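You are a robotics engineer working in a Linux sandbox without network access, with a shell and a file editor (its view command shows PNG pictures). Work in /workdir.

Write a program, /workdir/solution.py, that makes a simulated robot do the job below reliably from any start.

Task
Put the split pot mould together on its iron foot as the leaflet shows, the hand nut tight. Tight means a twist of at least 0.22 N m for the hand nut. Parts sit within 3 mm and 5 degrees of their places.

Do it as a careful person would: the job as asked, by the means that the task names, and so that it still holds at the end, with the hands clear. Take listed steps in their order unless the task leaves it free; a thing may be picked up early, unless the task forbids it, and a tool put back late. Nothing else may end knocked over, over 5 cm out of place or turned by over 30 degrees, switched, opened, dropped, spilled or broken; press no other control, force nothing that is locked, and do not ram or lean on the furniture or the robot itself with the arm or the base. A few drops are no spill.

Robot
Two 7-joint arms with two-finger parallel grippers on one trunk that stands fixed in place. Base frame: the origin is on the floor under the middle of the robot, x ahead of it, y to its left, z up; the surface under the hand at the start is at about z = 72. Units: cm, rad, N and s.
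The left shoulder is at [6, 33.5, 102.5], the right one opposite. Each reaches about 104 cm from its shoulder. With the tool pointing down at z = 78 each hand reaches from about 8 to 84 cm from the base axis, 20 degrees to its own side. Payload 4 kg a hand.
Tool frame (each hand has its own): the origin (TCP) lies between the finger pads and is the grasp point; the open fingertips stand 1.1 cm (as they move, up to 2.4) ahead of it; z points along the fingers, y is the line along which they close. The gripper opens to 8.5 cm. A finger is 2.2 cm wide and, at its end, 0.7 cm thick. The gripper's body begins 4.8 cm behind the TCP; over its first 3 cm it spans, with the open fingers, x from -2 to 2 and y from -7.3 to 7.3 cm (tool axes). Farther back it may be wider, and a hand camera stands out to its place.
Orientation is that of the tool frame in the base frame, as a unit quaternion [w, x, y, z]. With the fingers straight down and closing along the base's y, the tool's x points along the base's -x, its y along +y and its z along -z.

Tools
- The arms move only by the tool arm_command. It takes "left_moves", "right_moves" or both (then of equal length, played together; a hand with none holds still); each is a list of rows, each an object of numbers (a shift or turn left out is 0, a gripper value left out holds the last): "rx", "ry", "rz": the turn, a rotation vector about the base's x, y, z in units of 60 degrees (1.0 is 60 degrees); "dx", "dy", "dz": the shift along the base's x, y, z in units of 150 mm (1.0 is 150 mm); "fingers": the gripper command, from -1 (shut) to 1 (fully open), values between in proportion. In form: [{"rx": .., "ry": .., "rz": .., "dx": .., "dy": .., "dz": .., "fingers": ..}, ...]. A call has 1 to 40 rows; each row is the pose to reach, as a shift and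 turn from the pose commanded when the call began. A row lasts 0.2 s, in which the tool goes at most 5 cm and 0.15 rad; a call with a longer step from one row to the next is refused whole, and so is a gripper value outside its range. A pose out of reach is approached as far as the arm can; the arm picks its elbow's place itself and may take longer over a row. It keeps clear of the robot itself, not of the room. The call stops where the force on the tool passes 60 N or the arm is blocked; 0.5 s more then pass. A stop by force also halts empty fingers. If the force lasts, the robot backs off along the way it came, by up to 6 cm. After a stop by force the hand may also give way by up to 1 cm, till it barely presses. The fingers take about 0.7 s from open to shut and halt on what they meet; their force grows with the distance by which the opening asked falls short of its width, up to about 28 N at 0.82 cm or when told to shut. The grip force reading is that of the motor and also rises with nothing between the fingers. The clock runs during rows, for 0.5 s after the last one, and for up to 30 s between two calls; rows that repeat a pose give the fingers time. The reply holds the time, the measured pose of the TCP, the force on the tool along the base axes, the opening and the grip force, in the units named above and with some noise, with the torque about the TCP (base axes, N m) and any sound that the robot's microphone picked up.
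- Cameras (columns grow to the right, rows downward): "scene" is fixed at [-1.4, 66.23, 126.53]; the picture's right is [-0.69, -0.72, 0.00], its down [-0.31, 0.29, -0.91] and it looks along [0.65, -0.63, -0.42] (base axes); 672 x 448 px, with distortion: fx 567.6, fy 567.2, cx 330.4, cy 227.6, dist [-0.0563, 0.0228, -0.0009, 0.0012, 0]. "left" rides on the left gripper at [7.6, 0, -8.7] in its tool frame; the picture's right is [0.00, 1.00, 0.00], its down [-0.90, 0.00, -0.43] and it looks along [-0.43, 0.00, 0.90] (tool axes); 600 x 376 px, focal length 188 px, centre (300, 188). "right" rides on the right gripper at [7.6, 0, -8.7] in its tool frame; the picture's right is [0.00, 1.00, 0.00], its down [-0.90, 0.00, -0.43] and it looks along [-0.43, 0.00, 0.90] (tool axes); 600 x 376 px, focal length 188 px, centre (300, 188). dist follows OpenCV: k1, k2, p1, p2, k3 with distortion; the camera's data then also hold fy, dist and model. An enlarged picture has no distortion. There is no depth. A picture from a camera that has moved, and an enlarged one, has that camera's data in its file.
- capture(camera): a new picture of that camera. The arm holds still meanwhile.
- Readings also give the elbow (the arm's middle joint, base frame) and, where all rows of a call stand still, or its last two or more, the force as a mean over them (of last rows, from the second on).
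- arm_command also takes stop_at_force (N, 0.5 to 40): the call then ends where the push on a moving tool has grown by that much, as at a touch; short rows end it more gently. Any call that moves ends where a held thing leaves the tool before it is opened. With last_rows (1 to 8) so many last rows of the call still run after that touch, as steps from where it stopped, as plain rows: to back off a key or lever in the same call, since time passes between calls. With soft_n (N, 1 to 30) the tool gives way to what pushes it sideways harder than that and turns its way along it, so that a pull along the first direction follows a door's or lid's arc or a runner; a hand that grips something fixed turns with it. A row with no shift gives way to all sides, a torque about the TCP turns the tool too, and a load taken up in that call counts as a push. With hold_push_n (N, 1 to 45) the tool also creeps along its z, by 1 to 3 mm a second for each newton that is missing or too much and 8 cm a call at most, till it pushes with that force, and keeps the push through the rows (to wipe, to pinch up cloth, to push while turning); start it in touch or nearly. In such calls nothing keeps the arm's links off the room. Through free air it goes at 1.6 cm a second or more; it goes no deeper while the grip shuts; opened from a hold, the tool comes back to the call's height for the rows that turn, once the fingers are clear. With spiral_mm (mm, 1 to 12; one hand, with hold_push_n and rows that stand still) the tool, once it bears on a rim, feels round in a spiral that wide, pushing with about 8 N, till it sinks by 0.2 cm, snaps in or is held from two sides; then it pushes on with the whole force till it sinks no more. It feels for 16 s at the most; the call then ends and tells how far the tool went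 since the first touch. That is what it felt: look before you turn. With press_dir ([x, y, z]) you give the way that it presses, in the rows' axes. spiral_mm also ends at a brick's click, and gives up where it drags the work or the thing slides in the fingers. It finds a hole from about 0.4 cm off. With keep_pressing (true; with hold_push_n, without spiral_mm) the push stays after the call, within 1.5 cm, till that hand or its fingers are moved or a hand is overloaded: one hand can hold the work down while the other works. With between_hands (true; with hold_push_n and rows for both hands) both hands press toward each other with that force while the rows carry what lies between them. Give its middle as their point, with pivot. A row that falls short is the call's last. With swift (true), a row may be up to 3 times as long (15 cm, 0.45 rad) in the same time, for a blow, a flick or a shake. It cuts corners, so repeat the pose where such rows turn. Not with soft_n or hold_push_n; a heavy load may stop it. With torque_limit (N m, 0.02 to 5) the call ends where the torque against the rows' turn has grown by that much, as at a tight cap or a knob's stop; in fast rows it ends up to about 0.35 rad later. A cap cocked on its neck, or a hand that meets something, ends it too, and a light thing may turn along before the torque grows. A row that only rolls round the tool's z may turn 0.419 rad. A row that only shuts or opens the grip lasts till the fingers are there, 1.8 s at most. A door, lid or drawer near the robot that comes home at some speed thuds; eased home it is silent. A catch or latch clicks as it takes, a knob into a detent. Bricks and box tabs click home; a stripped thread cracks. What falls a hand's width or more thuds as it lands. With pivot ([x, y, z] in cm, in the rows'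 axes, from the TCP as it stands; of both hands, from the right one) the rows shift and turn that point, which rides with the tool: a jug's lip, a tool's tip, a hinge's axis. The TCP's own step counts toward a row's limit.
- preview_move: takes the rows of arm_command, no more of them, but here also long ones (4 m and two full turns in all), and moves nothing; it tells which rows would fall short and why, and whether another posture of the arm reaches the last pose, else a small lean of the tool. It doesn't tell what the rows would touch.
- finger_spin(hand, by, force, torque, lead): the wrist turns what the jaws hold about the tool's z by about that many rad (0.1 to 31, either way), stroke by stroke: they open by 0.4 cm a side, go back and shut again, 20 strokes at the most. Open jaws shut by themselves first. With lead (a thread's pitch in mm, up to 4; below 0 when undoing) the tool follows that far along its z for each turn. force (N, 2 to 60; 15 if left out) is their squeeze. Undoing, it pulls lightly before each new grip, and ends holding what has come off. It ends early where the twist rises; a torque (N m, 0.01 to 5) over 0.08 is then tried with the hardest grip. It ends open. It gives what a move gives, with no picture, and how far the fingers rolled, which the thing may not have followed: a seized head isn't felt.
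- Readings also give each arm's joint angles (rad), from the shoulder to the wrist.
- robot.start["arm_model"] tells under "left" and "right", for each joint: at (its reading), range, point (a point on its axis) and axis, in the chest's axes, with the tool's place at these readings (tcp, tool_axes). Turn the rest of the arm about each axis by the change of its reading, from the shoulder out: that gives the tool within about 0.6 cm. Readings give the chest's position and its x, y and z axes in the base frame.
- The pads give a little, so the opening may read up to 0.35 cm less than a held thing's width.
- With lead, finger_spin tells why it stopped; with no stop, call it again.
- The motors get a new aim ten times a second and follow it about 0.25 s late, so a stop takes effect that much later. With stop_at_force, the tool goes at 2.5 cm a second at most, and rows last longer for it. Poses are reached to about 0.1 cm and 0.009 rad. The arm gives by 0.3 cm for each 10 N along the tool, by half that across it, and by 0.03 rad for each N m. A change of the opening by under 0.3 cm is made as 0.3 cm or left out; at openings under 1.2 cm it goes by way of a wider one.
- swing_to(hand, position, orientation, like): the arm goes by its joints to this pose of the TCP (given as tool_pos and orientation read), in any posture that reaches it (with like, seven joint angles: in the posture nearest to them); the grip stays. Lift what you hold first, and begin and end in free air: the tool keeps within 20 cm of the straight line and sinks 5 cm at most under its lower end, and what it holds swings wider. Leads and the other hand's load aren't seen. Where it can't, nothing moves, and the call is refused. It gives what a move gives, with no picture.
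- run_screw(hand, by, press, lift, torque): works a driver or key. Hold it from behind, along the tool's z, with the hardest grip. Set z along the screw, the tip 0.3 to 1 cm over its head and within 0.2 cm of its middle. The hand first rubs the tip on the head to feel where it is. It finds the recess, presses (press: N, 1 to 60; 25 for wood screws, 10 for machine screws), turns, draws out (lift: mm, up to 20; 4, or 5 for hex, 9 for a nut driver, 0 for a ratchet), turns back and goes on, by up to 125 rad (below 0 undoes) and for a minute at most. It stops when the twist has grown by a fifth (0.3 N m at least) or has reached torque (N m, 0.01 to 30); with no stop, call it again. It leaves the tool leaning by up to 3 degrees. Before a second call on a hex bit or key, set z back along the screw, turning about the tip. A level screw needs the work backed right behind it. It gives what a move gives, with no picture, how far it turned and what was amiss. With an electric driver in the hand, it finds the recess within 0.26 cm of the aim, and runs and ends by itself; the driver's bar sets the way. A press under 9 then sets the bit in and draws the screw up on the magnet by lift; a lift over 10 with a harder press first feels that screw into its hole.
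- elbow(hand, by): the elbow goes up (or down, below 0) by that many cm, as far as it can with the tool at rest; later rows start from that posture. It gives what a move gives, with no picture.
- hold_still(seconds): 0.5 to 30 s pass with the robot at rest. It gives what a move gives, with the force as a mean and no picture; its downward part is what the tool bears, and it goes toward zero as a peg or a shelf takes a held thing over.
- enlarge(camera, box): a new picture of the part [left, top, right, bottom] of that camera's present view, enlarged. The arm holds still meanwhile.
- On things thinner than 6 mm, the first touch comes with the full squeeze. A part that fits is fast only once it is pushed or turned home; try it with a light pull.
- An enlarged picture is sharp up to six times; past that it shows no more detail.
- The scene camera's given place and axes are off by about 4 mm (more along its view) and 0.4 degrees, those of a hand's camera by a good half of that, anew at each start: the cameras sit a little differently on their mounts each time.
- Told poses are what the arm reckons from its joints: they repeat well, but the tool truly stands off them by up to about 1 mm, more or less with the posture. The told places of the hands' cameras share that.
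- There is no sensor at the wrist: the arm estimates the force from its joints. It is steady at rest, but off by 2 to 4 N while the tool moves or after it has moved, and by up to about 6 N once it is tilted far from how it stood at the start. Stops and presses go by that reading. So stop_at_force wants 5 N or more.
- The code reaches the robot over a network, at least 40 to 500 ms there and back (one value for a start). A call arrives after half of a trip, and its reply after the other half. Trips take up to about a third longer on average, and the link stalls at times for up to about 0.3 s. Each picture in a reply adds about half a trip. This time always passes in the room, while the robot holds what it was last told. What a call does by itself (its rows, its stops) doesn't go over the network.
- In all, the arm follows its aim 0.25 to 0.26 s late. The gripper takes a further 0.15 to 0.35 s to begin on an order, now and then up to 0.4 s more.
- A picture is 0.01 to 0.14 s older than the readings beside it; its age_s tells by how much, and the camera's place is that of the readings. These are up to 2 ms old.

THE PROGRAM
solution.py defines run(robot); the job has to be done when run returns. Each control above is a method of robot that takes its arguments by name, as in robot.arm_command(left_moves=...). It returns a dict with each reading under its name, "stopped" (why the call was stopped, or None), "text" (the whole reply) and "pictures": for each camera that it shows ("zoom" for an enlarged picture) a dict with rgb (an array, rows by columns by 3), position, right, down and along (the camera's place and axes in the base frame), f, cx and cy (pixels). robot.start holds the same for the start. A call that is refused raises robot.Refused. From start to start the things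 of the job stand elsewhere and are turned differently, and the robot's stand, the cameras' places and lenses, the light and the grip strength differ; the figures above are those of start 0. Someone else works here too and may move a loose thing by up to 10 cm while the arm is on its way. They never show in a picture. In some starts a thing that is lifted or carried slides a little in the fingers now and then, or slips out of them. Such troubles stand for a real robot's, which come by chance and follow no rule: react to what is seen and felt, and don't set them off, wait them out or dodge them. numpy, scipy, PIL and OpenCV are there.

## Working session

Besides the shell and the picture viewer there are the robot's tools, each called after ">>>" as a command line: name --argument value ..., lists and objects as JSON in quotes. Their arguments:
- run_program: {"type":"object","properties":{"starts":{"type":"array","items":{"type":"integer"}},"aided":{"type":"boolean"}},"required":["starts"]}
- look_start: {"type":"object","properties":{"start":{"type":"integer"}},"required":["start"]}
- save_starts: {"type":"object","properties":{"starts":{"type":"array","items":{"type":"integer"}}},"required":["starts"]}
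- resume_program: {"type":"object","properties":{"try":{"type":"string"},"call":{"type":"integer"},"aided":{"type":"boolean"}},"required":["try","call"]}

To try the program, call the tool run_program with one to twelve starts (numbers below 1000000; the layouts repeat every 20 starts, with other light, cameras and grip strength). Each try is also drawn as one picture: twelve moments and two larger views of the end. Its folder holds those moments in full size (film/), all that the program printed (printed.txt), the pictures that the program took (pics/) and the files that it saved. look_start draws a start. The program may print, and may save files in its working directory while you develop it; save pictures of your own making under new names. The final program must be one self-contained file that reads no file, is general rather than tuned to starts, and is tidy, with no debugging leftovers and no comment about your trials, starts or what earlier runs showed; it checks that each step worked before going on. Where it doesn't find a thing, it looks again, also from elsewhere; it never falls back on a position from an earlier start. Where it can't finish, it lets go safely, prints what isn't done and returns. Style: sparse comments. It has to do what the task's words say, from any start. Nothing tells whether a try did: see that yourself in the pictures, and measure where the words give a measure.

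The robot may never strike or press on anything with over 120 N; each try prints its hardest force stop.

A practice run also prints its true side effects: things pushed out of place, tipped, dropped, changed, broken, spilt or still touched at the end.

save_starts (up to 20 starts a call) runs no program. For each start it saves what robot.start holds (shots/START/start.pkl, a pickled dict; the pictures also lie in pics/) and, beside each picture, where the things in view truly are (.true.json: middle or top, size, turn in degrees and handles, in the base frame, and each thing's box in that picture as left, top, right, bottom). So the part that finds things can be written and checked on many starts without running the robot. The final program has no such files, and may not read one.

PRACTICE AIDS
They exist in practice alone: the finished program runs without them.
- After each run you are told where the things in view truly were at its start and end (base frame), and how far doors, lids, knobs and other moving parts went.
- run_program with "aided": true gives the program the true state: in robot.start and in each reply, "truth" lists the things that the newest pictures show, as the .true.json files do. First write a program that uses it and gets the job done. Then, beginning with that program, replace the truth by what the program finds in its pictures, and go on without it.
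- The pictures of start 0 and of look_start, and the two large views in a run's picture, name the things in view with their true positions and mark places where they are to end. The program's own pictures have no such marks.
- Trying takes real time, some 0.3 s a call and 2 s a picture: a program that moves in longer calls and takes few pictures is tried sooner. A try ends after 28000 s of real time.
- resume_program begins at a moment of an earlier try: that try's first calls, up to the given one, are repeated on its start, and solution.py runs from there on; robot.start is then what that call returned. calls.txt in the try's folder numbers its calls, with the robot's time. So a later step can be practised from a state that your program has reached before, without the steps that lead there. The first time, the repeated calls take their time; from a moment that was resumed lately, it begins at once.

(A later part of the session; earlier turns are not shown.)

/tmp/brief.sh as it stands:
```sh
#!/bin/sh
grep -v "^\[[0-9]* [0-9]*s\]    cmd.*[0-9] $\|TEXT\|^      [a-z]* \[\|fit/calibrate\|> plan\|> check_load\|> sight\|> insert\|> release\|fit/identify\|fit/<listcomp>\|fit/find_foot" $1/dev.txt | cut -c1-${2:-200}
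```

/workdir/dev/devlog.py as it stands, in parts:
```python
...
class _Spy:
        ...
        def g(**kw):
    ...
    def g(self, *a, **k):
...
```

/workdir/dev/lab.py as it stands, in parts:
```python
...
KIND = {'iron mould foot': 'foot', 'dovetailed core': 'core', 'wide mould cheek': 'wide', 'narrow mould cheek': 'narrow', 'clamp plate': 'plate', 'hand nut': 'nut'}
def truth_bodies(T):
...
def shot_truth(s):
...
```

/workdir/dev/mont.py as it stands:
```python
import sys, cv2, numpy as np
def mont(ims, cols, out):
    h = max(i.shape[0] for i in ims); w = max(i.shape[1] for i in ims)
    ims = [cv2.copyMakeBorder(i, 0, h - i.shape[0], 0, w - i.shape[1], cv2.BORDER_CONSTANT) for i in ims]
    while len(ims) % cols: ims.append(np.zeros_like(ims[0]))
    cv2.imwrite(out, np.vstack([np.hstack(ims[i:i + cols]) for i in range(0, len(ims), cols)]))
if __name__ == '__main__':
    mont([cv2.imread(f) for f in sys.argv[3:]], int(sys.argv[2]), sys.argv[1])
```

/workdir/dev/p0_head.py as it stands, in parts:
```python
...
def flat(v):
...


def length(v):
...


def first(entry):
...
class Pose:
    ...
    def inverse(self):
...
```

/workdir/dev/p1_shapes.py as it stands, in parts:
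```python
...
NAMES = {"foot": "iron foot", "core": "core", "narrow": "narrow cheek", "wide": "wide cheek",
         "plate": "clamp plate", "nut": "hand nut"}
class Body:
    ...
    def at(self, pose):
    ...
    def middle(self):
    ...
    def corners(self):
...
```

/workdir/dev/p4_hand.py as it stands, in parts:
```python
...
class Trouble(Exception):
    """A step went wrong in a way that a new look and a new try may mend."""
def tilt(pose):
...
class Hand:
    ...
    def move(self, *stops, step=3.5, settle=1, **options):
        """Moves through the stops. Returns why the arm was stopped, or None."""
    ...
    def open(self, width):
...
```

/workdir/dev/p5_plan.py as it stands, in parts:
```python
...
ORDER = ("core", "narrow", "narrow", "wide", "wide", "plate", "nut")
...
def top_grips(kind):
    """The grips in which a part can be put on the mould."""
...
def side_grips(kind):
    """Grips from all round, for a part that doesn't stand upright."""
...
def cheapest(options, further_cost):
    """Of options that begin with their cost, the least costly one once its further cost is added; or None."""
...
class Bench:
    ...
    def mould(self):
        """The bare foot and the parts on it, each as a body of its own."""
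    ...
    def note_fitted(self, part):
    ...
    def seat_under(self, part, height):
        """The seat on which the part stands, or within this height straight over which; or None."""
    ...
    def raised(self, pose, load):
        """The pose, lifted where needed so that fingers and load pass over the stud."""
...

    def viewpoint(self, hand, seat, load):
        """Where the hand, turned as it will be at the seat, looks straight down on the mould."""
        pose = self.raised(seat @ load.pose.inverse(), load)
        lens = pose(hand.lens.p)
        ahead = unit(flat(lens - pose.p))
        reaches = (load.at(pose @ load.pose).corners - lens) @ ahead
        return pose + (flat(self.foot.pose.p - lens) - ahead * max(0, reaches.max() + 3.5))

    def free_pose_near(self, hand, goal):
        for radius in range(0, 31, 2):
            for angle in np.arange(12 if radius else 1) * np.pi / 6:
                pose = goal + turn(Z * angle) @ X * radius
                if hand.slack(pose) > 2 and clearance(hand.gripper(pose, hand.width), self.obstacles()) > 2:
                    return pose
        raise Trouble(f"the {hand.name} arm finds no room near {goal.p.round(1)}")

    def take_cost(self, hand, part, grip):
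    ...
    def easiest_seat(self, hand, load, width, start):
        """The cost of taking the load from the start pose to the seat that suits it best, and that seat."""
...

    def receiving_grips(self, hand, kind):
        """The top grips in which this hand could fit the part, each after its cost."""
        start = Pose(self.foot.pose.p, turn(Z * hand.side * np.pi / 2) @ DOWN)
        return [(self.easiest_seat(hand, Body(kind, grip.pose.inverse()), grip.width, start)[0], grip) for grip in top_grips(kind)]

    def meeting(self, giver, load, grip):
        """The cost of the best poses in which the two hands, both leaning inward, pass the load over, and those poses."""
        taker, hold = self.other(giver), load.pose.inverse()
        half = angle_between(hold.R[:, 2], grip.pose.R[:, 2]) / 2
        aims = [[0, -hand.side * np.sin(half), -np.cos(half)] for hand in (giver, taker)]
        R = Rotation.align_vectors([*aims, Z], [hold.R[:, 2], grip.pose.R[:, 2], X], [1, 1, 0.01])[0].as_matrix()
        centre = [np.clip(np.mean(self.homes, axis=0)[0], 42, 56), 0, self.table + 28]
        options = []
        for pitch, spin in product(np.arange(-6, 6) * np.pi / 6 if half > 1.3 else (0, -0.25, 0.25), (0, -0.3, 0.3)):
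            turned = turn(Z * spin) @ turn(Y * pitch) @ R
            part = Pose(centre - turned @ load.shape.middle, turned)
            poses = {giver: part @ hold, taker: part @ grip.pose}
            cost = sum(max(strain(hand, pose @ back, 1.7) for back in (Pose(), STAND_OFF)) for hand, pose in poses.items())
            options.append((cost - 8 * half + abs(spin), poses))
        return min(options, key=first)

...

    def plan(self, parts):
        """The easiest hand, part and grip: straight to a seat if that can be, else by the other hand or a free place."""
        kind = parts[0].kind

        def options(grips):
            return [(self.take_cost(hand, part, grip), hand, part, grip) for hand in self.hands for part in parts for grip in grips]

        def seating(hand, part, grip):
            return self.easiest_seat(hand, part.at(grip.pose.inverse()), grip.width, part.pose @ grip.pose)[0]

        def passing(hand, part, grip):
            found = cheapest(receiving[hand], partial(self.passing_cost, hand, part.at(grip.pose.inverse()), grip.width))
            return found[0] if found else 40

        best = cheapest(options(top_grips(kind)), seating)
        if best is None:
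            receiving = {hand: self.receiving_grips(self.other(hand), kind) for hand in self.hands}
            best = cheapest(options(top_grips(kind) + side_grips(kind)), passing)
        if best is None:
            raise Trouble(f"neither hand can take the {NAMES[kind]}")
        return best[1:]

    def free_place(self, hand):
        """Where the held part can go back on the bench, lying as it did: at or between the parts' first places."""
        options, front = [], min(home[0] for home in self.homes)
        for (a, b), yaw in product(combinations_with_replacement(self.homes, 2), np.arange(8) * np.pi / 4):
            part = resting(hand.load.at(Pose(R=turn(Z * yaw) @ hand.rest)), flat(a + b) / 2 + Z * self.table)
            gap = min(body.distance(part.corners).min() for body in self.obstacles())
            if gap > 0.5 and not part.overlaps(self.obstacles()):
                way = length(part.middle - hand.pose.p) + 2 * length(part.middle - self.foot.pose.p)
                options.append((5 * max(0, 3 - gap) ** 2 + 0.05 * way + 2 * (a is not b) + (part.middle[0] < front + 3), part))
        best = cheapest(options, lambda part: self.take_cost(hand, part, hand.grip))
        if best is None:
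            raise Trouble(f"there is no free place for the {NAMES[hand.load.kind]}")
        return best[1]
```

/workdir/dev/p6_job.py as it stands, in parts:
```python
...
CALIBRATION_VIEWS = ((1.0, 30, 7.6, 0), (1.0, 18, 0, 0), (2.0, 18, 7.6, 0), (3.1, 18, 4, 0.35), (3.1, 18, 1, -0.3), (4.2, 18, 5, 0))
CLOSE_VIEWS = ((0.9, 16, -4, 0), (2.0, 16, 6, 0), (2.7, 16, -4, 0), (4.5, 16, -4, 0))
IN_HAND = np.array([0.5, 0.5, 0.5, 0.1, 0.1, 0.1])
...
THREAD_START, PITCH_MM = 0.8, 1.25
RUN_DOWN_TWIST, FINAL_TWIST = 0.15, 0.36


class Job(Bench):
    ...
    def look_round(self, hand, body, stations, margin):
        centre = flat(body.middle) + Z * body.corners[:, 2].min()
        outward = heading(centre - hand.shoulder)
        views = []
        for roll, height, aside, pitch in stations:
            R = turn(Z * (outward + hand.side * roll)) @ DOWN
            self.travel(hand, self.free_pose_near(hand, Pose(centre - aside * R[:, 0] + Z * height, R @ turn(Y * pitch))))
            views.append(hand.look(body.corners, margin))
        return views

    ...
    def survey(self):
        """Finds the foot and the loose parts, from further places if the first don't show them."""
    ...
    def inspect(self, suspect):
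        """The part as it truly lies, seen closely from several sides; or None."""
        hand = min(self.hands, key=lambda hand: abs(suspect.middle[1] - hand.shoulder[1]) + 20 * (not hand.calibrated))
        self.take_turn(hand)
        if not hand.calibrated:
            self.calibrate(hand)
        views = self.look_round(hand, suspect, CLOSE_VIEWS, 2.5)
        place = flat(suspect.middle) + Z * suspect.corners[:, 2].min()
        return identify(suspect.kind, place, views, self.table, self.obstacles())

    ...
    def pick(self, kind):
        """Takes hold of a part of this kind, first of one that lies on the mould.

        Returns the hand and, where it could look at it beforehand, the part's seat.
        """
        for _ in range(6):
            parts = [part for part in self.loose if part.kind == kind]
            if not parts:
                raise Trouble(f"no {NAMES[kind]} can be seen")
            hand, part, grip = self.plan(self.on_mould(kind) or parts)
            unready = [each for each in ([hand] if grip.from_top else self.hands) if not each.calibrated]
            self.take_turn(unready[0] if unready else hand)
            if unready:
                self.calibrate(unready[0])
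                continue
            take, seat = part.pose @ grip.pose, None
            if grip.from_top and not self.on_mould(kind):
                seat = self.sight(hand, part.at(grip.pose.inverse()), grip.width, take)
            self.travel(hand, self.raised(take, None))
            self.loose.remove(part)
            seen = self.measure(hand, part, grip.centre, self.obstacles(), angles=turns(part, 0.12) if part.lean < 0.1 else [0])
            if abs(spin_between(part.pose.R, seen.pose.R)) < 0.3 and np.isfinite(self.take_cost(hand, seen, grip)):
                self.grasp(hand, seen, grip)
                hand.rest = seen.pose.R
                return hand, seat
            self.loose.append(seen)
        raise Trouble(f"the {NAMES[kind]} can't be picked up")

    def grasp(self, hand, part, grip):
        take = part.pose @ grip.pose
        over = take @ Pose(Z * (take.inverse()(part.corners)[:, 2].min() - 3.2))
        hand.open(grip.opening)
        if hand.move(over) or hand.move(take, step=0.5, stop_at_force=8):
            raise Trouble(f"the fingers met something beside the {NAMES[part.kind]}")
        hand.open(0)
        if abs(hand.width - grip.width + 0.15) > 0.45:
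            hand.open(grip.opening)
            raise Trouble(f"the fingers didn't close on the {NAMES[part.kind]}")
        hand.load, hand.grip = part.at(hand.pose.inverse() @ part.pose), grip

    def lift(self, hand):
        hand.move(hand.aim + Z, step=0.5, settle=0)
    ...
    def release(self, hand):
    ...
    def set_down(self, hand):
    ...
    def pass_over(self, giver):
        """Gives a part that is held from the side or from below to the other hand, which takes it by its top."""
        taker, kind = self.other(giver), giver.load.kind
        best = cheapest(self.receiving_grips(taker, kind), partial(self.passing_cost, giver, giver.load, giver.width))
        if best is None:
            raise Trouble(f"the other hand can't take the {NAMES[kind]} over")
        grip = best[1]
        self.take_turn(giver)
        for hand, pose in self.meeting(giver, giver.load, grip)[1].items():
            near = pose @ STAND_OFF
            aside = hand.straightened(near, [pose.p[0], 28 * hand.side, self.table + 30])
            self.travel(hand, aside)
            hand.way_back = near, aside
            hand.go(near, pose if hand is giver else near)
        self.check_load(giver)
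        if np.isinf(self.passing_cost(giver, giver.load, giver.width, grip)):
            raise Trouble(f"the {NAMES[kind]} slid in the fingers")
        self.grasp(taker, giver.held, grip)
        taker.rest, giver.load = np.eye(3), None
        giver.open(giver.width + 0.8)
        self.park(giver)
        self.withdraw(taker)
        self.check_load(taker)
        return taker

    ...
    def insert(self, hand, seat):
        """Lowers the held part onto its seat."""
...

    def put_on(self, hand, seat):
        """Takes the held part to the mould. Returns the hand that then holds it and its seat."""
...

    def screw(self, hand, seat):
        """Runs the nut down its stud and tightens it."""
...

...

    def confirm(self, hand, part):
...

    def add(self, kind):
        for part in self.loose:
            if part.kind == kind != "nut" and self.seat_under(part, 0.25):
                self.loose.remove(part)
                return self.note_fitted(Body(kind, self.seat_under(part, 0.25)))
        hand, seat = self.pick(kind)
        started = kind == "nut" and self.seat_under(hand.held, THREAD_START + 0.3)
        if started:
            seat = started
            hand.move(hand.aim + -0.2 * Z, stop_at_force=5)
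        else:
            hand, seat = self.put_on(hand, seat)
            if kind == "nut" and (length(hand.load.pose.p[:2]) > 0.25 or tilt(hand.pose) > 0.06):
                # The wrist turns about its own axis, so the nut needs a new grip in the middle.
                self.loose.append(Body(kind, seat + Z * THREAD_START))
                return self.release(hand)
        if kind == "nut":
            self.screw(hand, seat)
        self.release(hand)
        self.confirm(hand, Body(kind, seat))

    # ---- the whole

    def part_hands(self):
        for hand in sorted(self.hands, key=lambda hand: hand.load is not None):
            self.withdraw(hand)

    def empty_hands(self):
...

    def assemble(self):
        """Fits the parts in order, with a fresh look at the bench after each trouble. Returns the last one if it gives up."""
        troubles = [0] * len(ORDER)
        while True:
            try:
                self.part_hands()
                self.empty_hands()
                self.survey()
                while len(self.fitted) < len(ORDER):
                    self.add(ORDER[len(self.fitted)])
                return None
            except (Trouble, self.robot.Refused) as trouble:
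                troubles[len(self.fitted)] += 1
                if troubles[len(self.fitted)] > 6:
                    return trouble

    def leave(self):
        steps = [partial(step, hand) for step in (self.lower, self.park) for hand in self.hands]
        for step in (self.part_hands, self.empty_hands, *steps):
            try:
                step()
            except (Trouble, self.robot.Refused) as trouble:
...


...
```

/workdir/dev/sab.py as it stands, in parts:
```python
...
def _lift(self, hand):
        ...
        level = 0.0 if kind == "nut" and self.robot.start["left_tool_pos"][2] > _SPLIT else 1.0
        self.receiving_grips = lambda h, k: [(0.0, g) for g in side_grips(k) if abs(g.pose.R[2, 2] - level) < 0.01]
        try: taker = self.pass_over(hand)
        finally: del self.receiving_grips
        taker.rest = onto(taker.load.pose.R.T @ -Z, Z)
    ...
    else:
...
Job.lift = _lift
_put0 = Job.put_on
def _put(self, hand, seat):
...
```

```bash
cd /workdir; sh /tmp/brief.sh runs/019_start0 200 | awk '/add wide/{c++} c>=1' | grep -v "search\|sighting" | head -110
```

```text
[124 271s] > add wide
[124 271s] < plan cpu 1.0 left wide [58.75  4.24 71.99] yaw 173.7 lean 0.0 top True centre [-0.03 -1.9   5.  ] z [ 0.  0. -1.] y [1. 0. 0.] tilt 0.00 wind 0.96 slack 13.4
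[126 276s] fit/measure/sight v[47] foot [45.77  2.55 72.02] yaw 5.9 lean 0.2 support 0.93 | true [45.6, 2.6] z[72.0, 83.6] yaw 7.0 tilt 0
[127 276s] fit/measure/sight v[48] core [45.81  2.53 73.68] yaw -84.1 lean 0.2 support 0.87 | true [45.6, 2.6] z[73.6, 80.6] yaw -84.0 tilt 0
[127 276s] < sight cpu 0.2 seat [46.136, -0.866, 73.589] -84.14
[129 281s] fit/measure/pick v[49] wide [58.67  4.43 72.05] yaw 173.5 lean 0.1 support 0.97 | true [58.6, 4.4] z[72.0, 79.0] yaw 174.0 tilt 0
[129 281s] > grasp left
[136 293s] fit/check_load/g v[50] wide [58.69  4.44 84.86] yaw 174.5 lean 0.1 support 0.93 | true [58.6, 4.4] z[84.8, 91.8] yaw 175.0 tilt 0
[136 293s] < check_load cpu 0.1 load [1.932, 0.055, 7.286] axis [0.003, -0.005, -1.0] x [0.012, 1.0, -0.005]
[138 298s] fit/check_load/g v[51] wide [46.18 -0.97 84.45] yaw -84.2 lean 0.4 support 0.91 | true [46.1, -1.0] z[84.3, 91.4] yaw -84.0 tilt 1
[138 298s] < check_load cpu 0.1 load [1.946, 0.068, 7.261] axis [0.003, -0.006, -1.0] x [0.013, 1.0, -0.006]
[139 298s] fit/check_mould/insert v[52] foot [45.75  2.58 72.  ] yaw 5.9 lean 0.1 support 0.93 | true [45.6, 2.6] z[72.0, 83.6] yaw 7.0 tilt 0
[140 306s]    cmd33 l {'stop_at_force': 7} [44.17 -1.08 82.97] F [-0.9 -0.8  1.7] M [ 0.05 -0.11  0.04] w 3.08 j7 -0.593 STOP stopped in row 33 (left hand): the force on the tool changed by as much as
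[140 306s] < insert cpu 0.2 off [0.02 0.02 2.13]
[143 310s] fit/confirm/add v[53] wide [46.11 -0.82 73.7 ] yaw -84.0 lean 0.2 support 0.95 | true [46.0, -0.8] z[73.6, 80.6] yaw -84.0 tilt 0
[143 310s] > add wide
[143 310s] < plan cpu 0.0 right wide [67.62 -3.65 71.99] yaw -4.3 lean 0.0 top True centre [-0.03 -1.9   5.27] z [ 0.    0.25 -0.97] y [-1.  0.  0.] tilt 0.25 wind -2.06 slack 9.1
[146 320s] fit/measure/sight v[54] foot [45.68  2.55 72.03] yaw 6.6 lean 0.5 support 0.89 | true [45.6, 2.6] z[72.0, 83.6] yaw 7.0 tilt 0
[147 320s] fit/measure/sight v[55] core [45.71  2.62 73.68] yaw -83.7 lean 0.2 support 0.93 | true [45.6, 2.6] z[73.6, 80.6] yaw -84.0 tilt 0
[147 320s] < sight cpu 1.1 seat [45.318, 6.004, 73.589] 96.31
[149 327s] fit/measure/pick v[56] wide [67.45 -3.46 71.98] yaw -4.6 lean 0.3 support 0.95 | true [67.4, -3.5] z[72.0, 79.0] yaw -5.0 tilt 0
[149 327s] > grasp right
[156 338s] fit/check_load/g v[57] wide [67.4  -3.33 84.74] yaw -0.9 lean 0.5 support 0.86 | true [67.4, -3.4] z[84.7, 91.8] yaw -1.0 tilt 0
[156 338s] < check_load cpu 0.1 load [-0.8, 0.001, 7.961] axis [-0.252, 0.001, -0.968] x [-0.067, -0.998, 0.016]
[158 343s] fit/check_load/g v[58] wide [45.38  6.04 84.39] yaw 96.2 lean 0.4 support 0.91 | true [45.3, 6.1] z[84.3, 91.3] yaw 96.0 tilt 0
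[158 343s] < check_load cpu 0.1 load [-0.745, 0.051, 7.878] axis [-0.252, -0.004, -0.968] x [-0.071, -0.997, 0.023]
[159 343s] fit/check_mould/insert v[59] foot [45.63  2.58 71.98] yaw 6.3 lean 0.1 support 0.92 | true [45.6, 2.6] z[72.0, 83.6] yaw 7.0 tilt 0
[160 352s]    cmd34 r {'stop_at_force': 7} [48.02  6.09 83.18] F [ 0.7 -1.7  2.3] M [ 0.27  0.03 -0.11] w 3.0 j7 -0.447 STOP stopped in row 34 (right hand): the force on the tool changed by as much as
[160 352s] < insert cpu 0.2 off [-0.01  0.    2.15]
[163 355s] fit/confirm/add v[60] wide [45.33  6.03 73.66] yaw 96.2 lean 0.3 support 0.97 | true [45.3, 6.0] z[73.6, 80.6] yaw 96.0 tilt 0
[163 355s] > add plate
[163 355s] < plan cpu 1.3 left plate [62.56 16.04 71.99] yaw 3.0 lean 0.0 top True centre [0.  0.  0.7] z [ 0.  0. -1.] y [-0.87  0.5   0.  ] tilt 0.00 wind 1.50 slack 14.2
[166 367s] fit/measure/sight v[61] foot [45.71  2.61 72.  ] yaw 6.3 lean 0.0 support 0.94 | true [45.6, 2.6] z[72.0, 83.6] yaw 7.0 tilt 0
[167 367s] fit/measure/sight v[62] core [45.75  2.59 73.64] yaw -83.5 lean 0.2 support 0.93 | true [45.6, 2.6] z[73.6, 80.6] yaw -83.0 tilt 0
[167 367s] < sight cpu 0.2 seat [45.718, 2.597, 80.589] -30.02
[169 371s] fit/measure/pick v[63] plate [62.5  16.17 72.13] yaw 3.7 lean 0.2 support 0.90 | true [62.4, 16.2] z[72.0, 73.7] yaw -11.0 tilt 0
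[169 371s] > grasp left
[176 383s] fit/check_load/g v[64] plate [62.48 16.19 84.97] yaw 3.5 lean 0.3 support 0.94 | true [62.4, 16.2] z[84.8, 86.5] yaw -11.0 tilt 0
[176 383s] < check_load cpu 0.1 load [0.062, -0.002, 2.955] axis [0.004, 0.002, -1.0] x [-0.491, -0.871, -0.003]
[176 383s] SABOTAGE plate
[176 383s] > pass_over left
[182 405s] fit/check_load/g v[65] plate [55.72 -1.59 99.62] yaw -167.2 lean 79.1 support 0.90 | true [55.8, -0.8] z[94.6, 104.9] yaw -175.0 tilt 79
[182 405s] < check_load cpu 0.1 load [0.499, 0.027, 3.762] axis [-0.211, -0.013, -0.977] x [-0.482, -0.869, 0.116]
[182 405s] > grasp right
[191 432s] fit/check_load/g v[66] plate [ 55.98 -28.05 101.53] yaw -175.2 lean 179.9 support 0.94 | true [56.0, -28.0] z[99.7, 101.5] yaw -160.0 tilt 180
[191 432s] < check_load cpu 0.1 load [0.022, 0.01, 0.503] axis [-0.004, 0.005, 1.0] x [-0.707, -0.707, 0.0]
[191 432s] > set_down right
[193 440s]    cmd8 r {'stop_at_force': 6} [59.91 -8.85 74.5 ] F [-0.4 -2.3 -0.5] M [ 0.47 -0.08  0.09] w 7.16 j7 -1.068 STOP stopped in row 7 (right hand): the force on the tool changed by as much as 
[196 447s] TROUBLE in add dropped on purpose
[196 447s] > survey
[206 473s] > inspect
[214 491s] < inspect cpu 0.6 suspect plate [60.03 -8.91 73.69] yaw -175.7 lean 180.0 -> plate [59.94 -8.87 73.73] yaw 174.8 lean 179.5 up [-0.01 -0.   -1.  ] | true [59.9, -8.9] z[72.0, 73.7] yaw 102.
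[214 491s] < survey cpu 2.0 leaflet [74.77 17.78 72.  ] yaw 3.4 lean 0.0
[214 491s] > add plate
[214 491s] < plan cpu 0.8 right plate [59.94 -8.87 73.73] yaw 174.8 lean 179.5 top False centre [0.   0.   0.25] z [0. 0. 1.] y [-1.  0.  0.] tilt 0.01 wind 0.80 slack 14.2
[216 498s] fit/measure/pick v[75] plate [59.96 -8.84 73.81] yaw 173.7 lean 179.8 support 0.93 | true [59.9, -8.9] z[72.0, 73.7] yaw 102.0 tilt 180
[216 498s] > grasp right
[223 510s] fit/check_load/g v[76] plate [59.91 -8.87 87.23] yaw 173.7 lean 179.7 support 0.96 | true [59.9, -8.9] z[85.4, 87.2] yaw 102.0 tilt 180
[223 510s] < check_load cpu 0.1 load [-0.076, 0.012, 0.532] axis [-0.0, -0.012, 1.0] x [0.0, -1.0, -0.012]
[223 510s] > pass_over right
[228 531s] fit/check_load/g v[77] plate [56.03 -0.79 99.98] yaw -129.4 lean 89.7 support 0.97 | true [56.1, 0.1] z[95.6, 104.4] yaw -1.0 tilt 90
[228 531s] < check_load cpu 0.1 load [-0.058, 0.014, 0.592] axis [0.003, -0.008, 1.0] x [-0.003, -1.0, -0.008]
[228 531s] > grasp left
[237 554s] fit/check_load/g v[78] plate [56.08 28.12 99.08] yaw -154.7 lean 0.3 support 0.90 | true [56.0, 28.1] z[99.0, 100.7] yaw -80.0 tilt 0
[237 554s] < check_load cpu 0.1 load [0.097, 0.02, 2.987] axis [0.007, -0.01, -1.0] x [-1.0, -0.002, -0.007]
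[238 558s]    cmd16 l  [38.09  2.61 87.78] F [-0.3  0.3  1.1] M [-0.04 -0.01  0.  ] w 0.0 j7 -0.817 STOP stopped in row 14 (left hand): the held thing left the tool; the commanded pose is now the meas
[238 558s] TROUBLE in sight the clamp plate slipped out of the fingers
[238 558s] TROUBLE in add the clamp plate slipped out of the fingers
[238 558s] > survey
[248 581s] > inspect
[251 591s]    cmd14 r  [ 67.24 -48.29  87.95] F [ 0.7 -0.8  0.9] M [0.06 0.02 0.  ] w 7.8 j7 1.321  heard=thud
[256 600s] < inspect cpu 6.1 suspect plate [ 70.56 -43.29  73.69] yaw -172.8 lean 180.0 -> None
[256 600s] > inspect
[265 627s] < inspect cpu 6.1 suspect plate [ 73.49 -49.19  73.69] yaw 176.5 lean 180.0 -> None
[280 672s] < survey cpu 22.2 leaflet [74.77 17.78 72.  ] yaw 3.4 lean 0.0
[280 672s] > add plate
[280 672s] TROUBLE in add no clamp plate can be seen
[280 672s] > survey
[290 703s] > inspect
[298 722s] < inspect cpu 6.2 suspect plate [ 76.68 -50.8   73.69] yaw -180.0 lean 180.0 -> None
[298 722s] > inspect
[307 750s] < inspect cpu 5.6 suspect plate [ 85.83 -14.35  71.99] yaw 0.1 lean 0.0 -> None
[322 794s] > inspect
[330 813s] < inspect cpu 6.3 suspect plate [ 76.69 -50.82  73.69] yaw -178.6 lean 180.0 -> None
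[330 813s] > inspect
[339 841s] < inspect cpu 6.3 suspect plate [ 77.77 -51.7   73.69] yaw -178.1 lean 180.0 -> None
[339 841s] < survey cpu 33.4 leaflet [74.77 17.78 72.  ] yaw 3.4 lean 0.0
[339 841s] > add plate
[339 841s] TROUBLE in add no clamp plate can be seen
[339 841s] > survey
[350 878s] > inspect
[358 896s] < inspect cpu 6.2 suspect plate [ 85.77 -14.33  71.99] yaw 0.2 lean 0.0 -> None
[358 896s] > inspect
[367 923s] < inspect cpu 5.6 suspect plate [ 76.67 -50.68  73.69] yaw 177.0 lean 180.0 -> None
[382 967s] > inspect
[390 986s] < inspect cpu 5.8 suspect plate [ 76.71 -50.86  73.69] yaw 178.9 lean 180.0 -> None
[390 986s] > inspect
[399 1013s] < inspect cpu 5.8 suspect plate [ 77.8  -51.84  73.69] yaw 178.9 lean 180.0 -> None
[399 1013s] < survey cpu 32.0 leaflet [74.77 17.78 72.  ] yaw 3.4 lean 0.0
[399 1013s] > add plate
[399 1013s] TROUBLE in add no clamp plate can be seen
[399 1013s] > survey
[410 1050s] > inspect
[418 1070s] < inspect cpu 5.6 suspect plate [ 76.75 -50.89  73.69] yaw -179.8 lean 180.0 -> None
[418 1070s] > inspect
[427 1097s] < inspect cpu 5.7 suspect plate [ 85.95 -14.44  71.99] yaw -1.3 lean 0.0 -> None
[442 1141s] > inspect
[450 1160s] < inspect cpu 6.4 suspect plate [ 76.69 -50.82  73.69] yaw -179.0 lean 180.0 -> None
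[450 1160s] > inspect
[459 1187s] < inspect cpu 5.6 suspect plate [ 77.77 -51.53  73.69] yaw -178.3 lean 180.0 -> None
```

View /workdir/runs/019_start0/film.png

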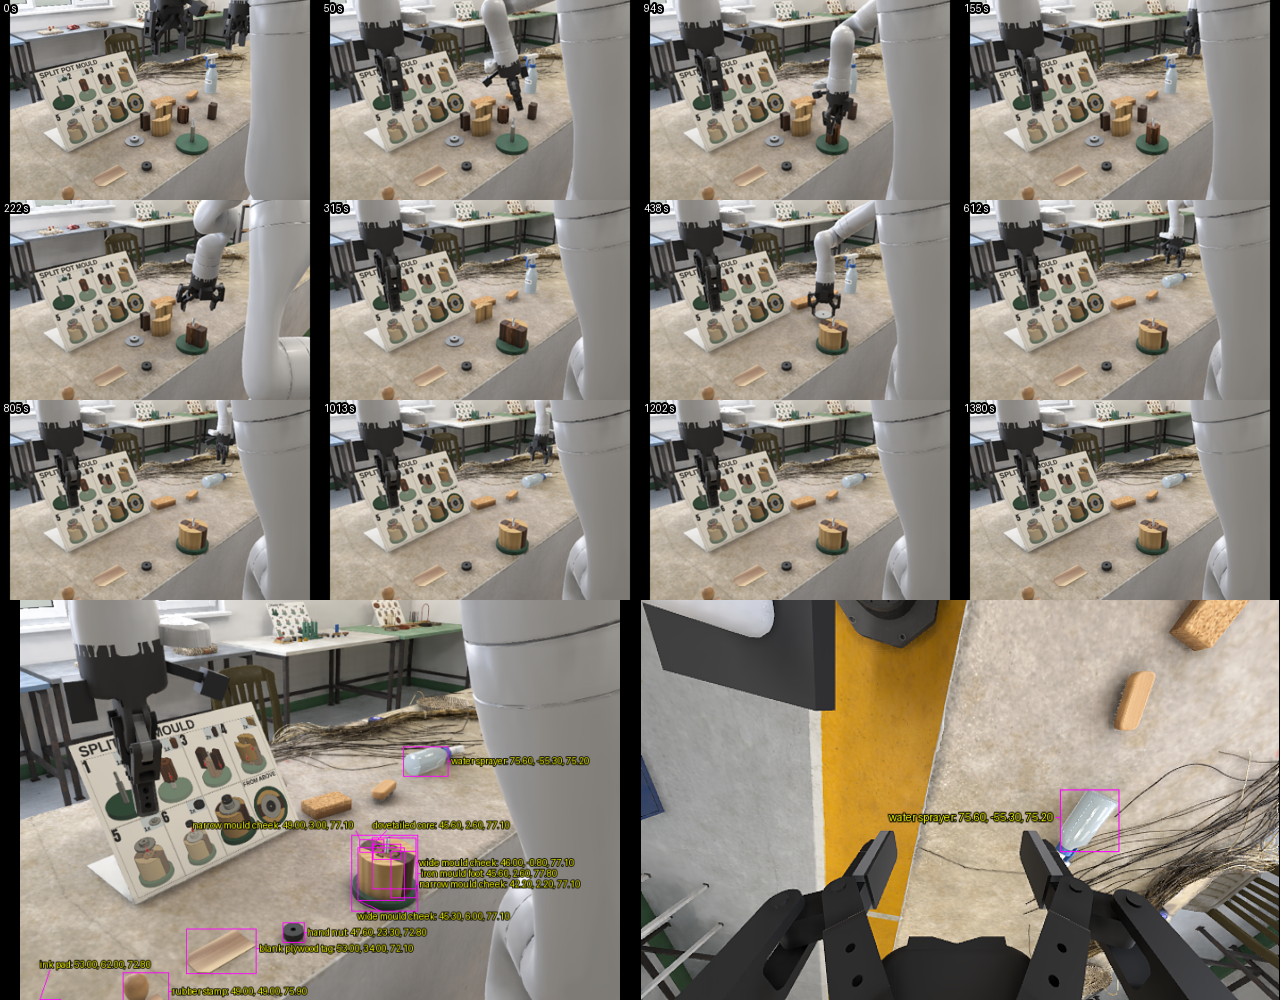

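```bash
cd /workdir; cat > /tmp/t16.py <<'E'
exec(open('/workdir/dev/lab.py').read())
names={}
for s in range(20):
    T=shot_truth(s); B=truth_bodies(T)
    for t in T:
        if t['name'] not in KIND:
            d=min(length(b.middle[:2]-np.array(t['centre'][:2])) for b in B)
            names.setdefault(t['name'],[]).append((round(d,1),t.get('foot_top_z'),t.get('size'),t['centre'][:2]))
for n,v in names.items():
    print(n,len(v),'min dist',sorted(x[0] for x in v)[:6],'z',v[0][1],'size',v[0][2],'x',min(x[3][0] for x in v),max(x[3][0] for x in v),'y',min(x[3][1] for x in v),max(x[3][1] for x in v))
E
python /tmp/t16.py; sh /tmp/brief.sh runs/019_start4 200 | awk '/add nut/{c++} c>=1' | grep -v "search\|sighting" | head -70
```

```text
trigger of the sprayer 18 min dist [20.9, 21.8, 22.9, 23.4, 24.0, 24.3] z None size None x 61.2 76.2 y -50.1 -30.1
spray head of the water sprayer 18 min dist [23.1, 23.4, 24.9, 26.0, 26.5, 27.6] z [72.8, 93.4] size [9.0, 3.6, 20.6] x 60.8 75.8 y -52.3 -32.3
blank plywood tag 20 min dist [8.0, 8.4, 8.8, 8.9, 9.0, 9.2] z [72.0, 72.2] size [10.0, 5.6, 0.2] x 43.0 58.0 y 24.0 44.0
leaflet 10 min dist [17.6, 17.6, 18.0, 18.1, 18.3, 19.3] z [72.0, 98.5] size [42.0, 19.3, 26.5] x 68.8 84.9 y 6.2 21.5
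sanding block 12 min dist [9.4, 9.7, 10.0, 11.1, 11.1, 12.7] z [72.0, 75.0] size [11.0, 6.2, 3.0] x 67.0 77.0 y -24.0 -9.0
small bristle brush 14 min dist [11.1, 14.4, 14.6, 14.9, 15.2, 17.3] z [72.0, 75.4] size [9.5, 3.6, 3.4] x 62.0 72.0 y -40.0 -25.0
rubber stamp 9 min dist [12.4, 19.9, 20.0, 20.5, 20.9, 21.1] z [72.0, 79.8] size [6.2, 3.2, 7.8] x 39.0 54.0 y 39.0 54.0
water sprayer 11 min dist [26.4, 27.6, 28.7, 29.5, 31.0, 31.2] z [72.0, 87.6] size [6.4, 6.4, 15.6] x 60.5 70.5 y -54.0 -39.0
[246 512s] > add nut
[246 512s] < plan cpu 0.1 left nut [58.45 26.45 71.96] yaw 19.7 lean 0.0 top True centre [0.   0.   0.35] z [ 0.  0. -1.] y [-0.97 -0.26  0.  ] tilt 0.00 wind 0.59 slack 20.5
[248 516s] fit/measure/sight v[84] foot [45.66 -2.54 72.1 ] yaw 168.2 lean 0.2 support 0.91 | true [45.5, -2.5] z[72.0, 83.6] yaw -12.0 tilt 0
[249 516s] fit/measure/sight v[85] plate [45.61 -2.51 80.69] yaw -29.9 lean 0.2 support 0.89 | true [45.5, -2.4] z[80.6, 82.3] yaw 56.0 tilt 0
[249 516s] < sight cpu 1.5 seat [45.639, -2.512, 82.256] -0.42
[251 521s] fit/measure/pick v[86] nut [58.74 26.38 72.06] yaw 18.2 lean 0.1 support 0.93 | true [58.6, 26.4] z[72.0, 73.7] yaw -72.0 tilt 0
[251 521s] > grasp left
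[258 531s] fit/check_load/g v[87] nut [58.73 26.34 85.11] yaw 18.2 lean 0.7 support 0.82 | true [58.6, 26.4] z[85.0, 86.8] yaw -72.0 tilt 1
[258 531s] < check_load cpu 0.1 load [0.025, -0.006, 2.627] axis [-0.003, 0.011, -1.0] x [0.256, -0.967, -0.012]
[258 531s] SABOTAGE nut
[258 531s] > pass_over left
[263 553s] fit/check_load/g v[88] nut [41.9  -0.8  99.97] yaw 179.0 lean 90.3 support 0.85 | true [41.9, 0.0] z[97.7, 102.4] yaw 179.0 tilt 90
[263 553s] < check_load cpu 0.1 load [0.033, 0.0, 2.614] axis [-0.004, 0.009, -1.0] x [0.261, -0.965, -0.01]
[263 553s] > grasp right
[273 580s] fit/check_load/g v[89] nut [ 41.97 -27.99 101.21] yaw -152.0 lean 179.9 support 0.88 | true [41.9, -27.9] z[99.4, 101.1] yaw -62.0 tilt 180
[273 580s] < check_load cpu 0.1 load [0.046, 0.024, 0.78] axis [-0.004, -0.001, 1.0] x [-0.963, 0.268, -0.004]
[273 580s] > set_down right
[275 586s]    cmd8 r {'stop_at_force': 6} [ 33.16 -15.05  74.57] F [1.2 0.7 1.7] M [-0.08  0.03 -0.04] w 3.27 j7 -1.501 STOP stopped in row 7 (right hand): the force on the tool changed by as much as 
[278 593s] TROUBLE in add dropped on purpose
[278 593s] > survey
[288 617s] > inspect
[296 635s] < inspect cpu 1.4 suspect nut [ 33.29 -15.23  71.96] yaw 19.5 lean 0.0 -> nut [ 33.22 -15.11  73.76] yaw -159.0 lean 179.7 up [ 0. -0. -1.] | true [33.2, -15.1] z[72.0, 73.7] yaw -129.0 til
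[296 635s] < survey cpu 4.7 leaflet [65.85 20.62 72.  ] yaw 0.8 lean 0.0
[296 635s] > add nut
[296 635s] < plan cpu 0.9 right nut [ 33.22 -15.11  73.76] yaw -159.0 lean 179.7 top False centre [0.   0.   0.95] z [0. 0. 1.] y [-0.97  0.26  0.  ] tilt 0.00 wind 1.35 slack 8.3
[299 644s] fit/measure/pick v[98] nut [ 33.23 -15.08  73.82] yaw -158.7 lean 179.9 support 0.96 | true [33.2, -15.1] z[72.0, 73.7] yaw -129.0 tilt 180
[299 644s] > grasp right
[306 654s] fit/check_load/g v[99] nut [ 33.29 -15.06  86.85] yaw -157.9 lean 179.8 support 0.84 | true [33.2, -15.1] z[85.1, 86.8] yaw -128.0 tilt 180
[306 654s] < check_load cpu 0.1 load [-0.004, 0.025, 0.885] axis [-0.004, 0.006, 1.0] x [0.242, -0.97, 0.006]
[306 654s] > pass_over right
[312 677s] fit/check_load/g v[100] nut [41.99 -0.86 99.96] yaw -0.4 lean 90.2 support 0.86 | true [42.0, 0.1] z[97.6, 102.3] yaw 0.0 tilt 90
[312 677s] < check_load cpu 0.1 load [-0.01, 0.026, 0.892] axis [-0.005, 0.004, 1.0] x [0.241, -0.971, 0.005]
[312 677s] > grasp left
[321 702s] fit/check_load/g v[101] nut [42.02 27.86 99.39] yaw -28.0 lean 0.6 support 0.84 | true [42.0, 27.9] z[99.3, 101.1] yaw -58.0 tilt 1
[321 702s] < check_load cpu 0.1 load [0.182, -0.007, 2.591] axis [0.002, 0.005, -1.0] x [0.968, -0.251, 0.0]
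[323 706s] fit/measure/sight v[102] foot [45.65 -2.54 72.07] yaw 167.0 lean 0.2 support 0.89 | true [45.5, -2.5] z[72.0, 83.6] yaw -12.0 tilt 0
[324 706s] fit/measure/sight v[103] plate [45.61 -2.51 80.67] yaw -29.9 lean 0.2 support 0.90 | true [45.5, -2.4] z[80.6, 82.3] yaw 56.0 tilt 0
[324 706s] < sight cpu 0.2 seat [45.633, -2.514, 82.256] -59.88
[326 709s] fit/check_load/g v[104] nut [45.6  -2.51 84.41] yaw -60.2 lean 0.3 support 0.83 | true [45.5, -2.5] z[84.4, 86.1] yaw -90.0 tilt 0
[326 709s] < check_load cpu 0.1 load [0.191, -0.007, 2.571] axis [0.004, 0.005, -1.0] x [0.969, -0.249, 0.003]
[327 709s] fit/check_mould/insert v[105] foot [45.62 -2.52 72.  ] yaw 166.9 lean 0.1 support 0.88 | true [45.5, -2.5] z[72.0, 83.6] yaw -12.0 tilt 0
[328 711s]    cmd6 l {'stop_at_force': 7} [45.56 -2.36 85.66] F [1.1 1.  0. ] M [-0.26  0.38  0.08] w 3.27 j7 0.59 STOP stopped in row 6 (left hand): the force on the tool changed by as much as was as
[328 711s] < insert cpu 0.1 off [ 0.02 -0.04  0.83]
[328 711s] > screw left
[329 772s]    finger_spin l {'by': 12.5, 'force': 15, 'torque': 0.15, 'lead': 1.25} [45.59 -2.56 85.35] F [-1.3  0.3 -2.2] M [-0.2   0.05  0.06] w 4.88 j7 0.393  fingers rolled=12.497 strokes=6
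[330 836s]    finger_spin l {'by': 12.5, 'force': 15, 'torque': 0.15, 'lead': 1.25} [45.56 -2.56 85.11] F [-0.9 -0.7  0.8] M [-0.01  0.07  0.02] w 4.75 j7 0.297  fingers rolled=12.497 strokes=6
[331 899s]    finger_spin l {'by': 12.5, 'force': 15, 'torque': 0.15, 'lead': 1.25} [45.53 -2.5  84.9 ] F [-0.5  0.2  1.5] M [0.   0.09 0.04] w 4.72 j7 0.232  fingers rolled=12.497 strokes=6
[332 912s]    finger_spin l {'by': 12.5, 'force': 15, 'torque': 0.15, 'lead': 1.25} [45.55 -2.5  84.92] F [-2.3 -0.8  0.6] M [ 0.04 -0.28  0.2 ] w 4.75 j7 0.461 STOP the twist at the wrist rose to the
[333 925s]    finger_spin l {'by': 1.2, 'force': 15, 'torque': 0.36, 'lead': 1.25} [45.57 -2.49 84.94] F [-2.1 -1.6 -0.2] M [ 0.14 -0.29 -0.1 ] w 4.75 j7 0.763 STOP the twist at the wrist rose to the 
[336 928s] fit/confirm/add v[106] nut [45.57 -2.56 82.37] yaw -32.8 lean 0.2 support 0.90 | true [45.5, -2.5] z[82.3, 84.0] yaw -123.0 tilt 0
[336 928s] > leave
[337 933s] cpu 38.49485976
```

```bash
cd /workdir/dev; python - <<'E'
s=open('p5_plan.py').read()
def sub(s,a,b,new):
    i=s.index(a); j=s.index(b,i) if b else len(s)
    return s[:i]+new+s[j:]
s=sub(s,'    def viewpoint(','    def free_pose_near','''    def viewpoint(self, hand, seat, load):
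        """Where the hand, turned as it will be at the seat, looks straight down on the mould."""
        pose = self.raised(seat @ load.pose.inverse(), load)
        return pose + flat(self.foot.pose.p - pose(hand.lens.p))

''')
s=sub(s,'    def receiving_grips(','    def meeting(','')
s=sub(s,'    def plan(self, parts):','    def free_place','''    def receiving_grip(self, giver, load, width):
        """The cost of the top grip in which the other hand best takes the load over, and that grip."""
        options = [(4 * tilt(grip.pose), grip) for grip in top_grips(load.kind)]
        return cheapest(options, partial(self.passing_cost, giver, load, width)) or (np.inf, None)

    def plan(self, parts):
        """The easiest hand, part and grip: straight to a seat if that can be, else to a free place first."""
        kind = parts[0].kind

        def options(grips):
            return [(self.take_cost(hand, part, grip), hand, part, grip) for hand in self.hands for part in parts for grip in grips]

        def seating(hand, part, grip):
            return self.easiest_seat(hand, part.at(grip.pose.inverse()), grip.width, part.pose @ grip.pose)[0]

        def passing(hand, part, grip):
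            return 0 if grip.from_top else min(self.receiving_grip(hand, part.at(grip.pose.inverse()), grip.width)[0], 40)

        best = cheapest(options(top_grips(kind)), seating) or cheapest(options(top_grips(kind) + side_grips(kind)), passing)
        if best is None:
            raise Trouble(f"neither hand can take the {NAMES[kind]}")
        return best[1:]

''')
s=s.replace("options.append((cost - 8 * half + abs(spin), poses))","options.append((cost + 8 * (np.pi / 2 - half) + abs(spin), poses))")
open('p5_plan.py','w').write(s)

s=open('p6_job.py').read()
s=s.replace("CLOSE_VIEWS = ((0.9, 16, -4, 0), (2.0, 16, 6, 0), (2.7, 16, -4, 0), (4.5, 16, -4, 0))",
"INSPECTION_VIEWS = ((0.9, 27, -8, 0), (2.0, 27, 6, 0), (2.7, 27, -8, 0), (4.5, 27, -8, 0))  # Over the tallest clutter.")
s=s.replace("CLOSE_VIEWS","INSPECTION_VIEWS")
s=s.replace("centre = flat(body.middle) + Z * body.corners[:, 2].min()\n        outward","centre = flat(body.middle) + Z * self.table\n        outward")
s=s.replace("RUN_DOWN_TWIST, FINAL_TWIST = 0.15, 0.36\n","RUN_DOWN_TWIST, FINAL_TWIST = 0.15, 0.36\nTRIES = 9\n")
s=s.replace('''        Returns the hand and, where it could look at it beforehand, the part's seat.''','''        Returns the hand and, if the part can go straight on, its seat.''')
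s=s.replace('''                self.grasp(hand, seen, grip)
                hand.rest = seen.pose.R
''','''                self.grasp(hand, seen, grip)
''')
s=s.replace('''        hand.load, hand.grip = part.at(hand.pose.inverse() @ part.pose), grip
''','''        hand.load, hand.grip = part.at(hand.pose.inverse() @ part.pose), grip
        hand.rest = np.eye(3) if grip.from_top else part.pose.R
''')
s=s.replace('''        best = cheapest(self.receiving_grips(taker, kind), partial(self.passing_cost, giver, giver.load, giver.width))
        if best is None:
            raise Trouble(f"the other hand can't take the {NAMES[kind]} over")
        grip = best[1]
''','''        grip = self.receiving_grip(giver, giver.load, giver.width)[1]
        if grip is None:
            raise Trouble(f"the other hand can't take the {NAMES[kind]} over")
''')
s=s.replace("        taker.rest, giver.load = np.eye(3), None\n","        giver.load = None\n")
s=sub(s,'    def put_on(self, hand, seat):','    def screw(','')
s=sub(s,'    def add(self, kind):','    # ---- the whole','''    def add(self, kind):
        """Fits a part of this kind, or brings it to where the next try can."""
        for part in self.loose:
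            if part.kind == kind != "nut" and self.seat_under(part, 0.25):
                self.loose.remove(part)
                return self.note_fitted(Body(kind, self.seat_under(part, 0.25)))
        hand, seat = self.pick(kind)
        started = kind == "nut" and self.seat_under(hand.held, THREAD_START + 0.3)
        if started:
            seat = started
            hand.move(hand.aim + -0.2 * Z, stop_at_force=5)
        else:
            self.lift(hand)
            if seat is None:
                return self.set_down(hand if hand.grip.from_top else self.pass_over(hand))
            self.insert(hand, seat)
            if kind == "nut" and (length(hand.load.pose.p[:2]) > 0.25 or tilt(hand.pose) > 0.06):
                # The wrist turns about its own axis, so the nut needs a new grip in the middle.
                self.loose.append(Body(kind, seat + Z * THREAD_START))
                return self.release(hand)
        if kind == "nut":
            self.screw(hand, seat)
        self.release(hand)
        self.confirm(hand, Body(kind, seat))

''')
s=sub(s,'    def assemble(self):','    def leave(self):','''    def assemble(self):
        """Fits the parts in order, with a fresh look at the bench after each trouble. Returns why it gave up, if so."""
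        trouble = "the bench hasn't been seen"
        for step, kind in enumerate(ORDER):
            for _ in range(TRIES):
                try:
                    if trouble:
                        self.part_hands()
                        self.empty_hands()
                        self.survey()
                    trouble = None
                    self.add(kind)
                except (Trouble, self.robot.Refused) as error:
                    trouble = error
                if len(self.fitted) > step:
                    break
            else:
                return trouble or f"the {NAMES[kind]} can't be brought to its seat"
        return None

''')
s=s.replace('"""The part as it truly lies, seen closely from several sides; or None."""','"""The part as it truly lies, seen from several sides; or None."""')
open('p6_job.py','w').write(s)

s=open('sab.py').read()
s=s.replace('''self.receiving_grips = lambda h, k: [(0.0, g) for g in side_grips(k) if abs(g.pose.R[2, 2] - level) < 0.01]''','''self.receiving_grip = lambda h, l, w: cheapest([(0.0, g) for g in side_grips(kind) if abs(g.pose.R[2, 2] - level) < 0.01], partial(self.passing_cost, h, l, w))''').replace("del self.receiving_grips","del self.receiving_grip")
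i=s.index('_put0 = Job.put_on'); j=s.index('_SEED,')
s=s[:i]+s[j:]
open('sab.py','w').write(s)
E
cat /tmp/t11.py; cat /tmp/t9.py
```

```text
exec(open('/tmp/t8.py').read())
rng=np.random.default_rng(1)
for s in (0,4,9,13):
    j=mk(s)
    for h in j.hands: h.calibrated=True
    for n,kind in enumerate(ORDER):
        p0=[p for p in j.loose if p.kind==kind][0]
        if n in (0,1,3,5,6):
          out=[]
          for m in rests(kind)[1:]+[leanings(kind)[rng.integers(len(leanings(kind)))]]:
            for _ in range(50):
                p=resting(m.at(Pose(R=turn(Z*rng.uniform(0,6.28))@m.pose.R)),flat(p0.middle)+Z*72+flat(rng.normal(0,3,3)))
                if min(min(o.distance(p.corners).min(),p.distance(o.corners).min()) for o in j.obstacles(p0))>0.1 and p.middle[0]>31: break
            j.loose[j.loose.index(p0)]=p; t0=time.time()
            try:
                h,_,g=j.plan([p])
                b=cheapest(j.receiving_grips(j.other(h),kind),lambda t:j.passing_cost(h,p.at(g.pose.inverse()),g.width,t))
                txt=f"{time.time()-t0:.0f}s up{np.round(m.pose.R[2],1)} {h.name[0]}{'T' if g.from_top else ''} t{tilt(p.pose@g.pose):.2f} "
                if b and not g.from_top:
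                    h.load=p.at(g.pose.inverse()); h.grip=g
                    try:
                        poses=j.meeting(h,h.load,b[1])[1]
                        for hh,pose in poses.items():
                            near=pose@STAND_OFF; aside=hh.straightened(near,[44,28*hh.side,102]); hh.way_back=1
                            P=hh.path([near,pose],aside); hh.way_back=None
                            w=[hh.wind(q) for q in P]; bend=[angle_between(hh.forearm(q),Z) for q in P]
                            txt+=f"[{tilt(pose):.1f} w{min(w):.1f}..{max(w):.1f} b{min(bend):.1f}..{max(bend):.1f} s{min(hh.slack(q) for q in P):.0f}]"
                    except Trouble as e: txt+='NOMEET'
                    t1=time.time(); h.rest=p.pose.R; j.loose.remove(p)
                    try: j.free_place(h); txt+=f" fp{time.time()-t1:.1f}"
                    except Trouble: txt+=' NOPLACE'
                    j.loose.append(p); h.load=None
                elif not g.from_top: txt+='NOPASS'
                out.append(txt)
            except Trouble as e: out.append(f"up{np.round(m.pose.R[2],1)} NONE {p.middle.round()}")
            j.loose[j.loose.index(p)]=p0
          print(s,kind,*out,sep=' | ',flush=True)
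        j.loose.remove(p0); j.note_fitted(Body(kind,j.seats(kind)[0]))
exec(open('/tmp/t8.py').read())
for s in range(20):
    j=mk(s); out=[]; t0=time.time()
    for kind in ORDER:
        parts=[p for p in j.loose if p.kind==kind]
        h,p,g=j.plan(parts)
        c,seat=j.easiest_seat(h,p.at(g.pose.inverse()),g.width,p.pose@g.pose)
        out.append(f"{kind[:2]} {h.name[0]}{'' if g.from_top else ' SIDE'} t{tilt(p.pose@g.pose):.2f} {j.take_cost(h,p,g):.1f}+{c:.1f}")
        h.calibrated=True
        j.loose.remove(p); j.note_fitted(Body(kind,seat))
    print(s,*out,f'{time.time()-t0:.1f}s',sep=' | ',flush=True)
```

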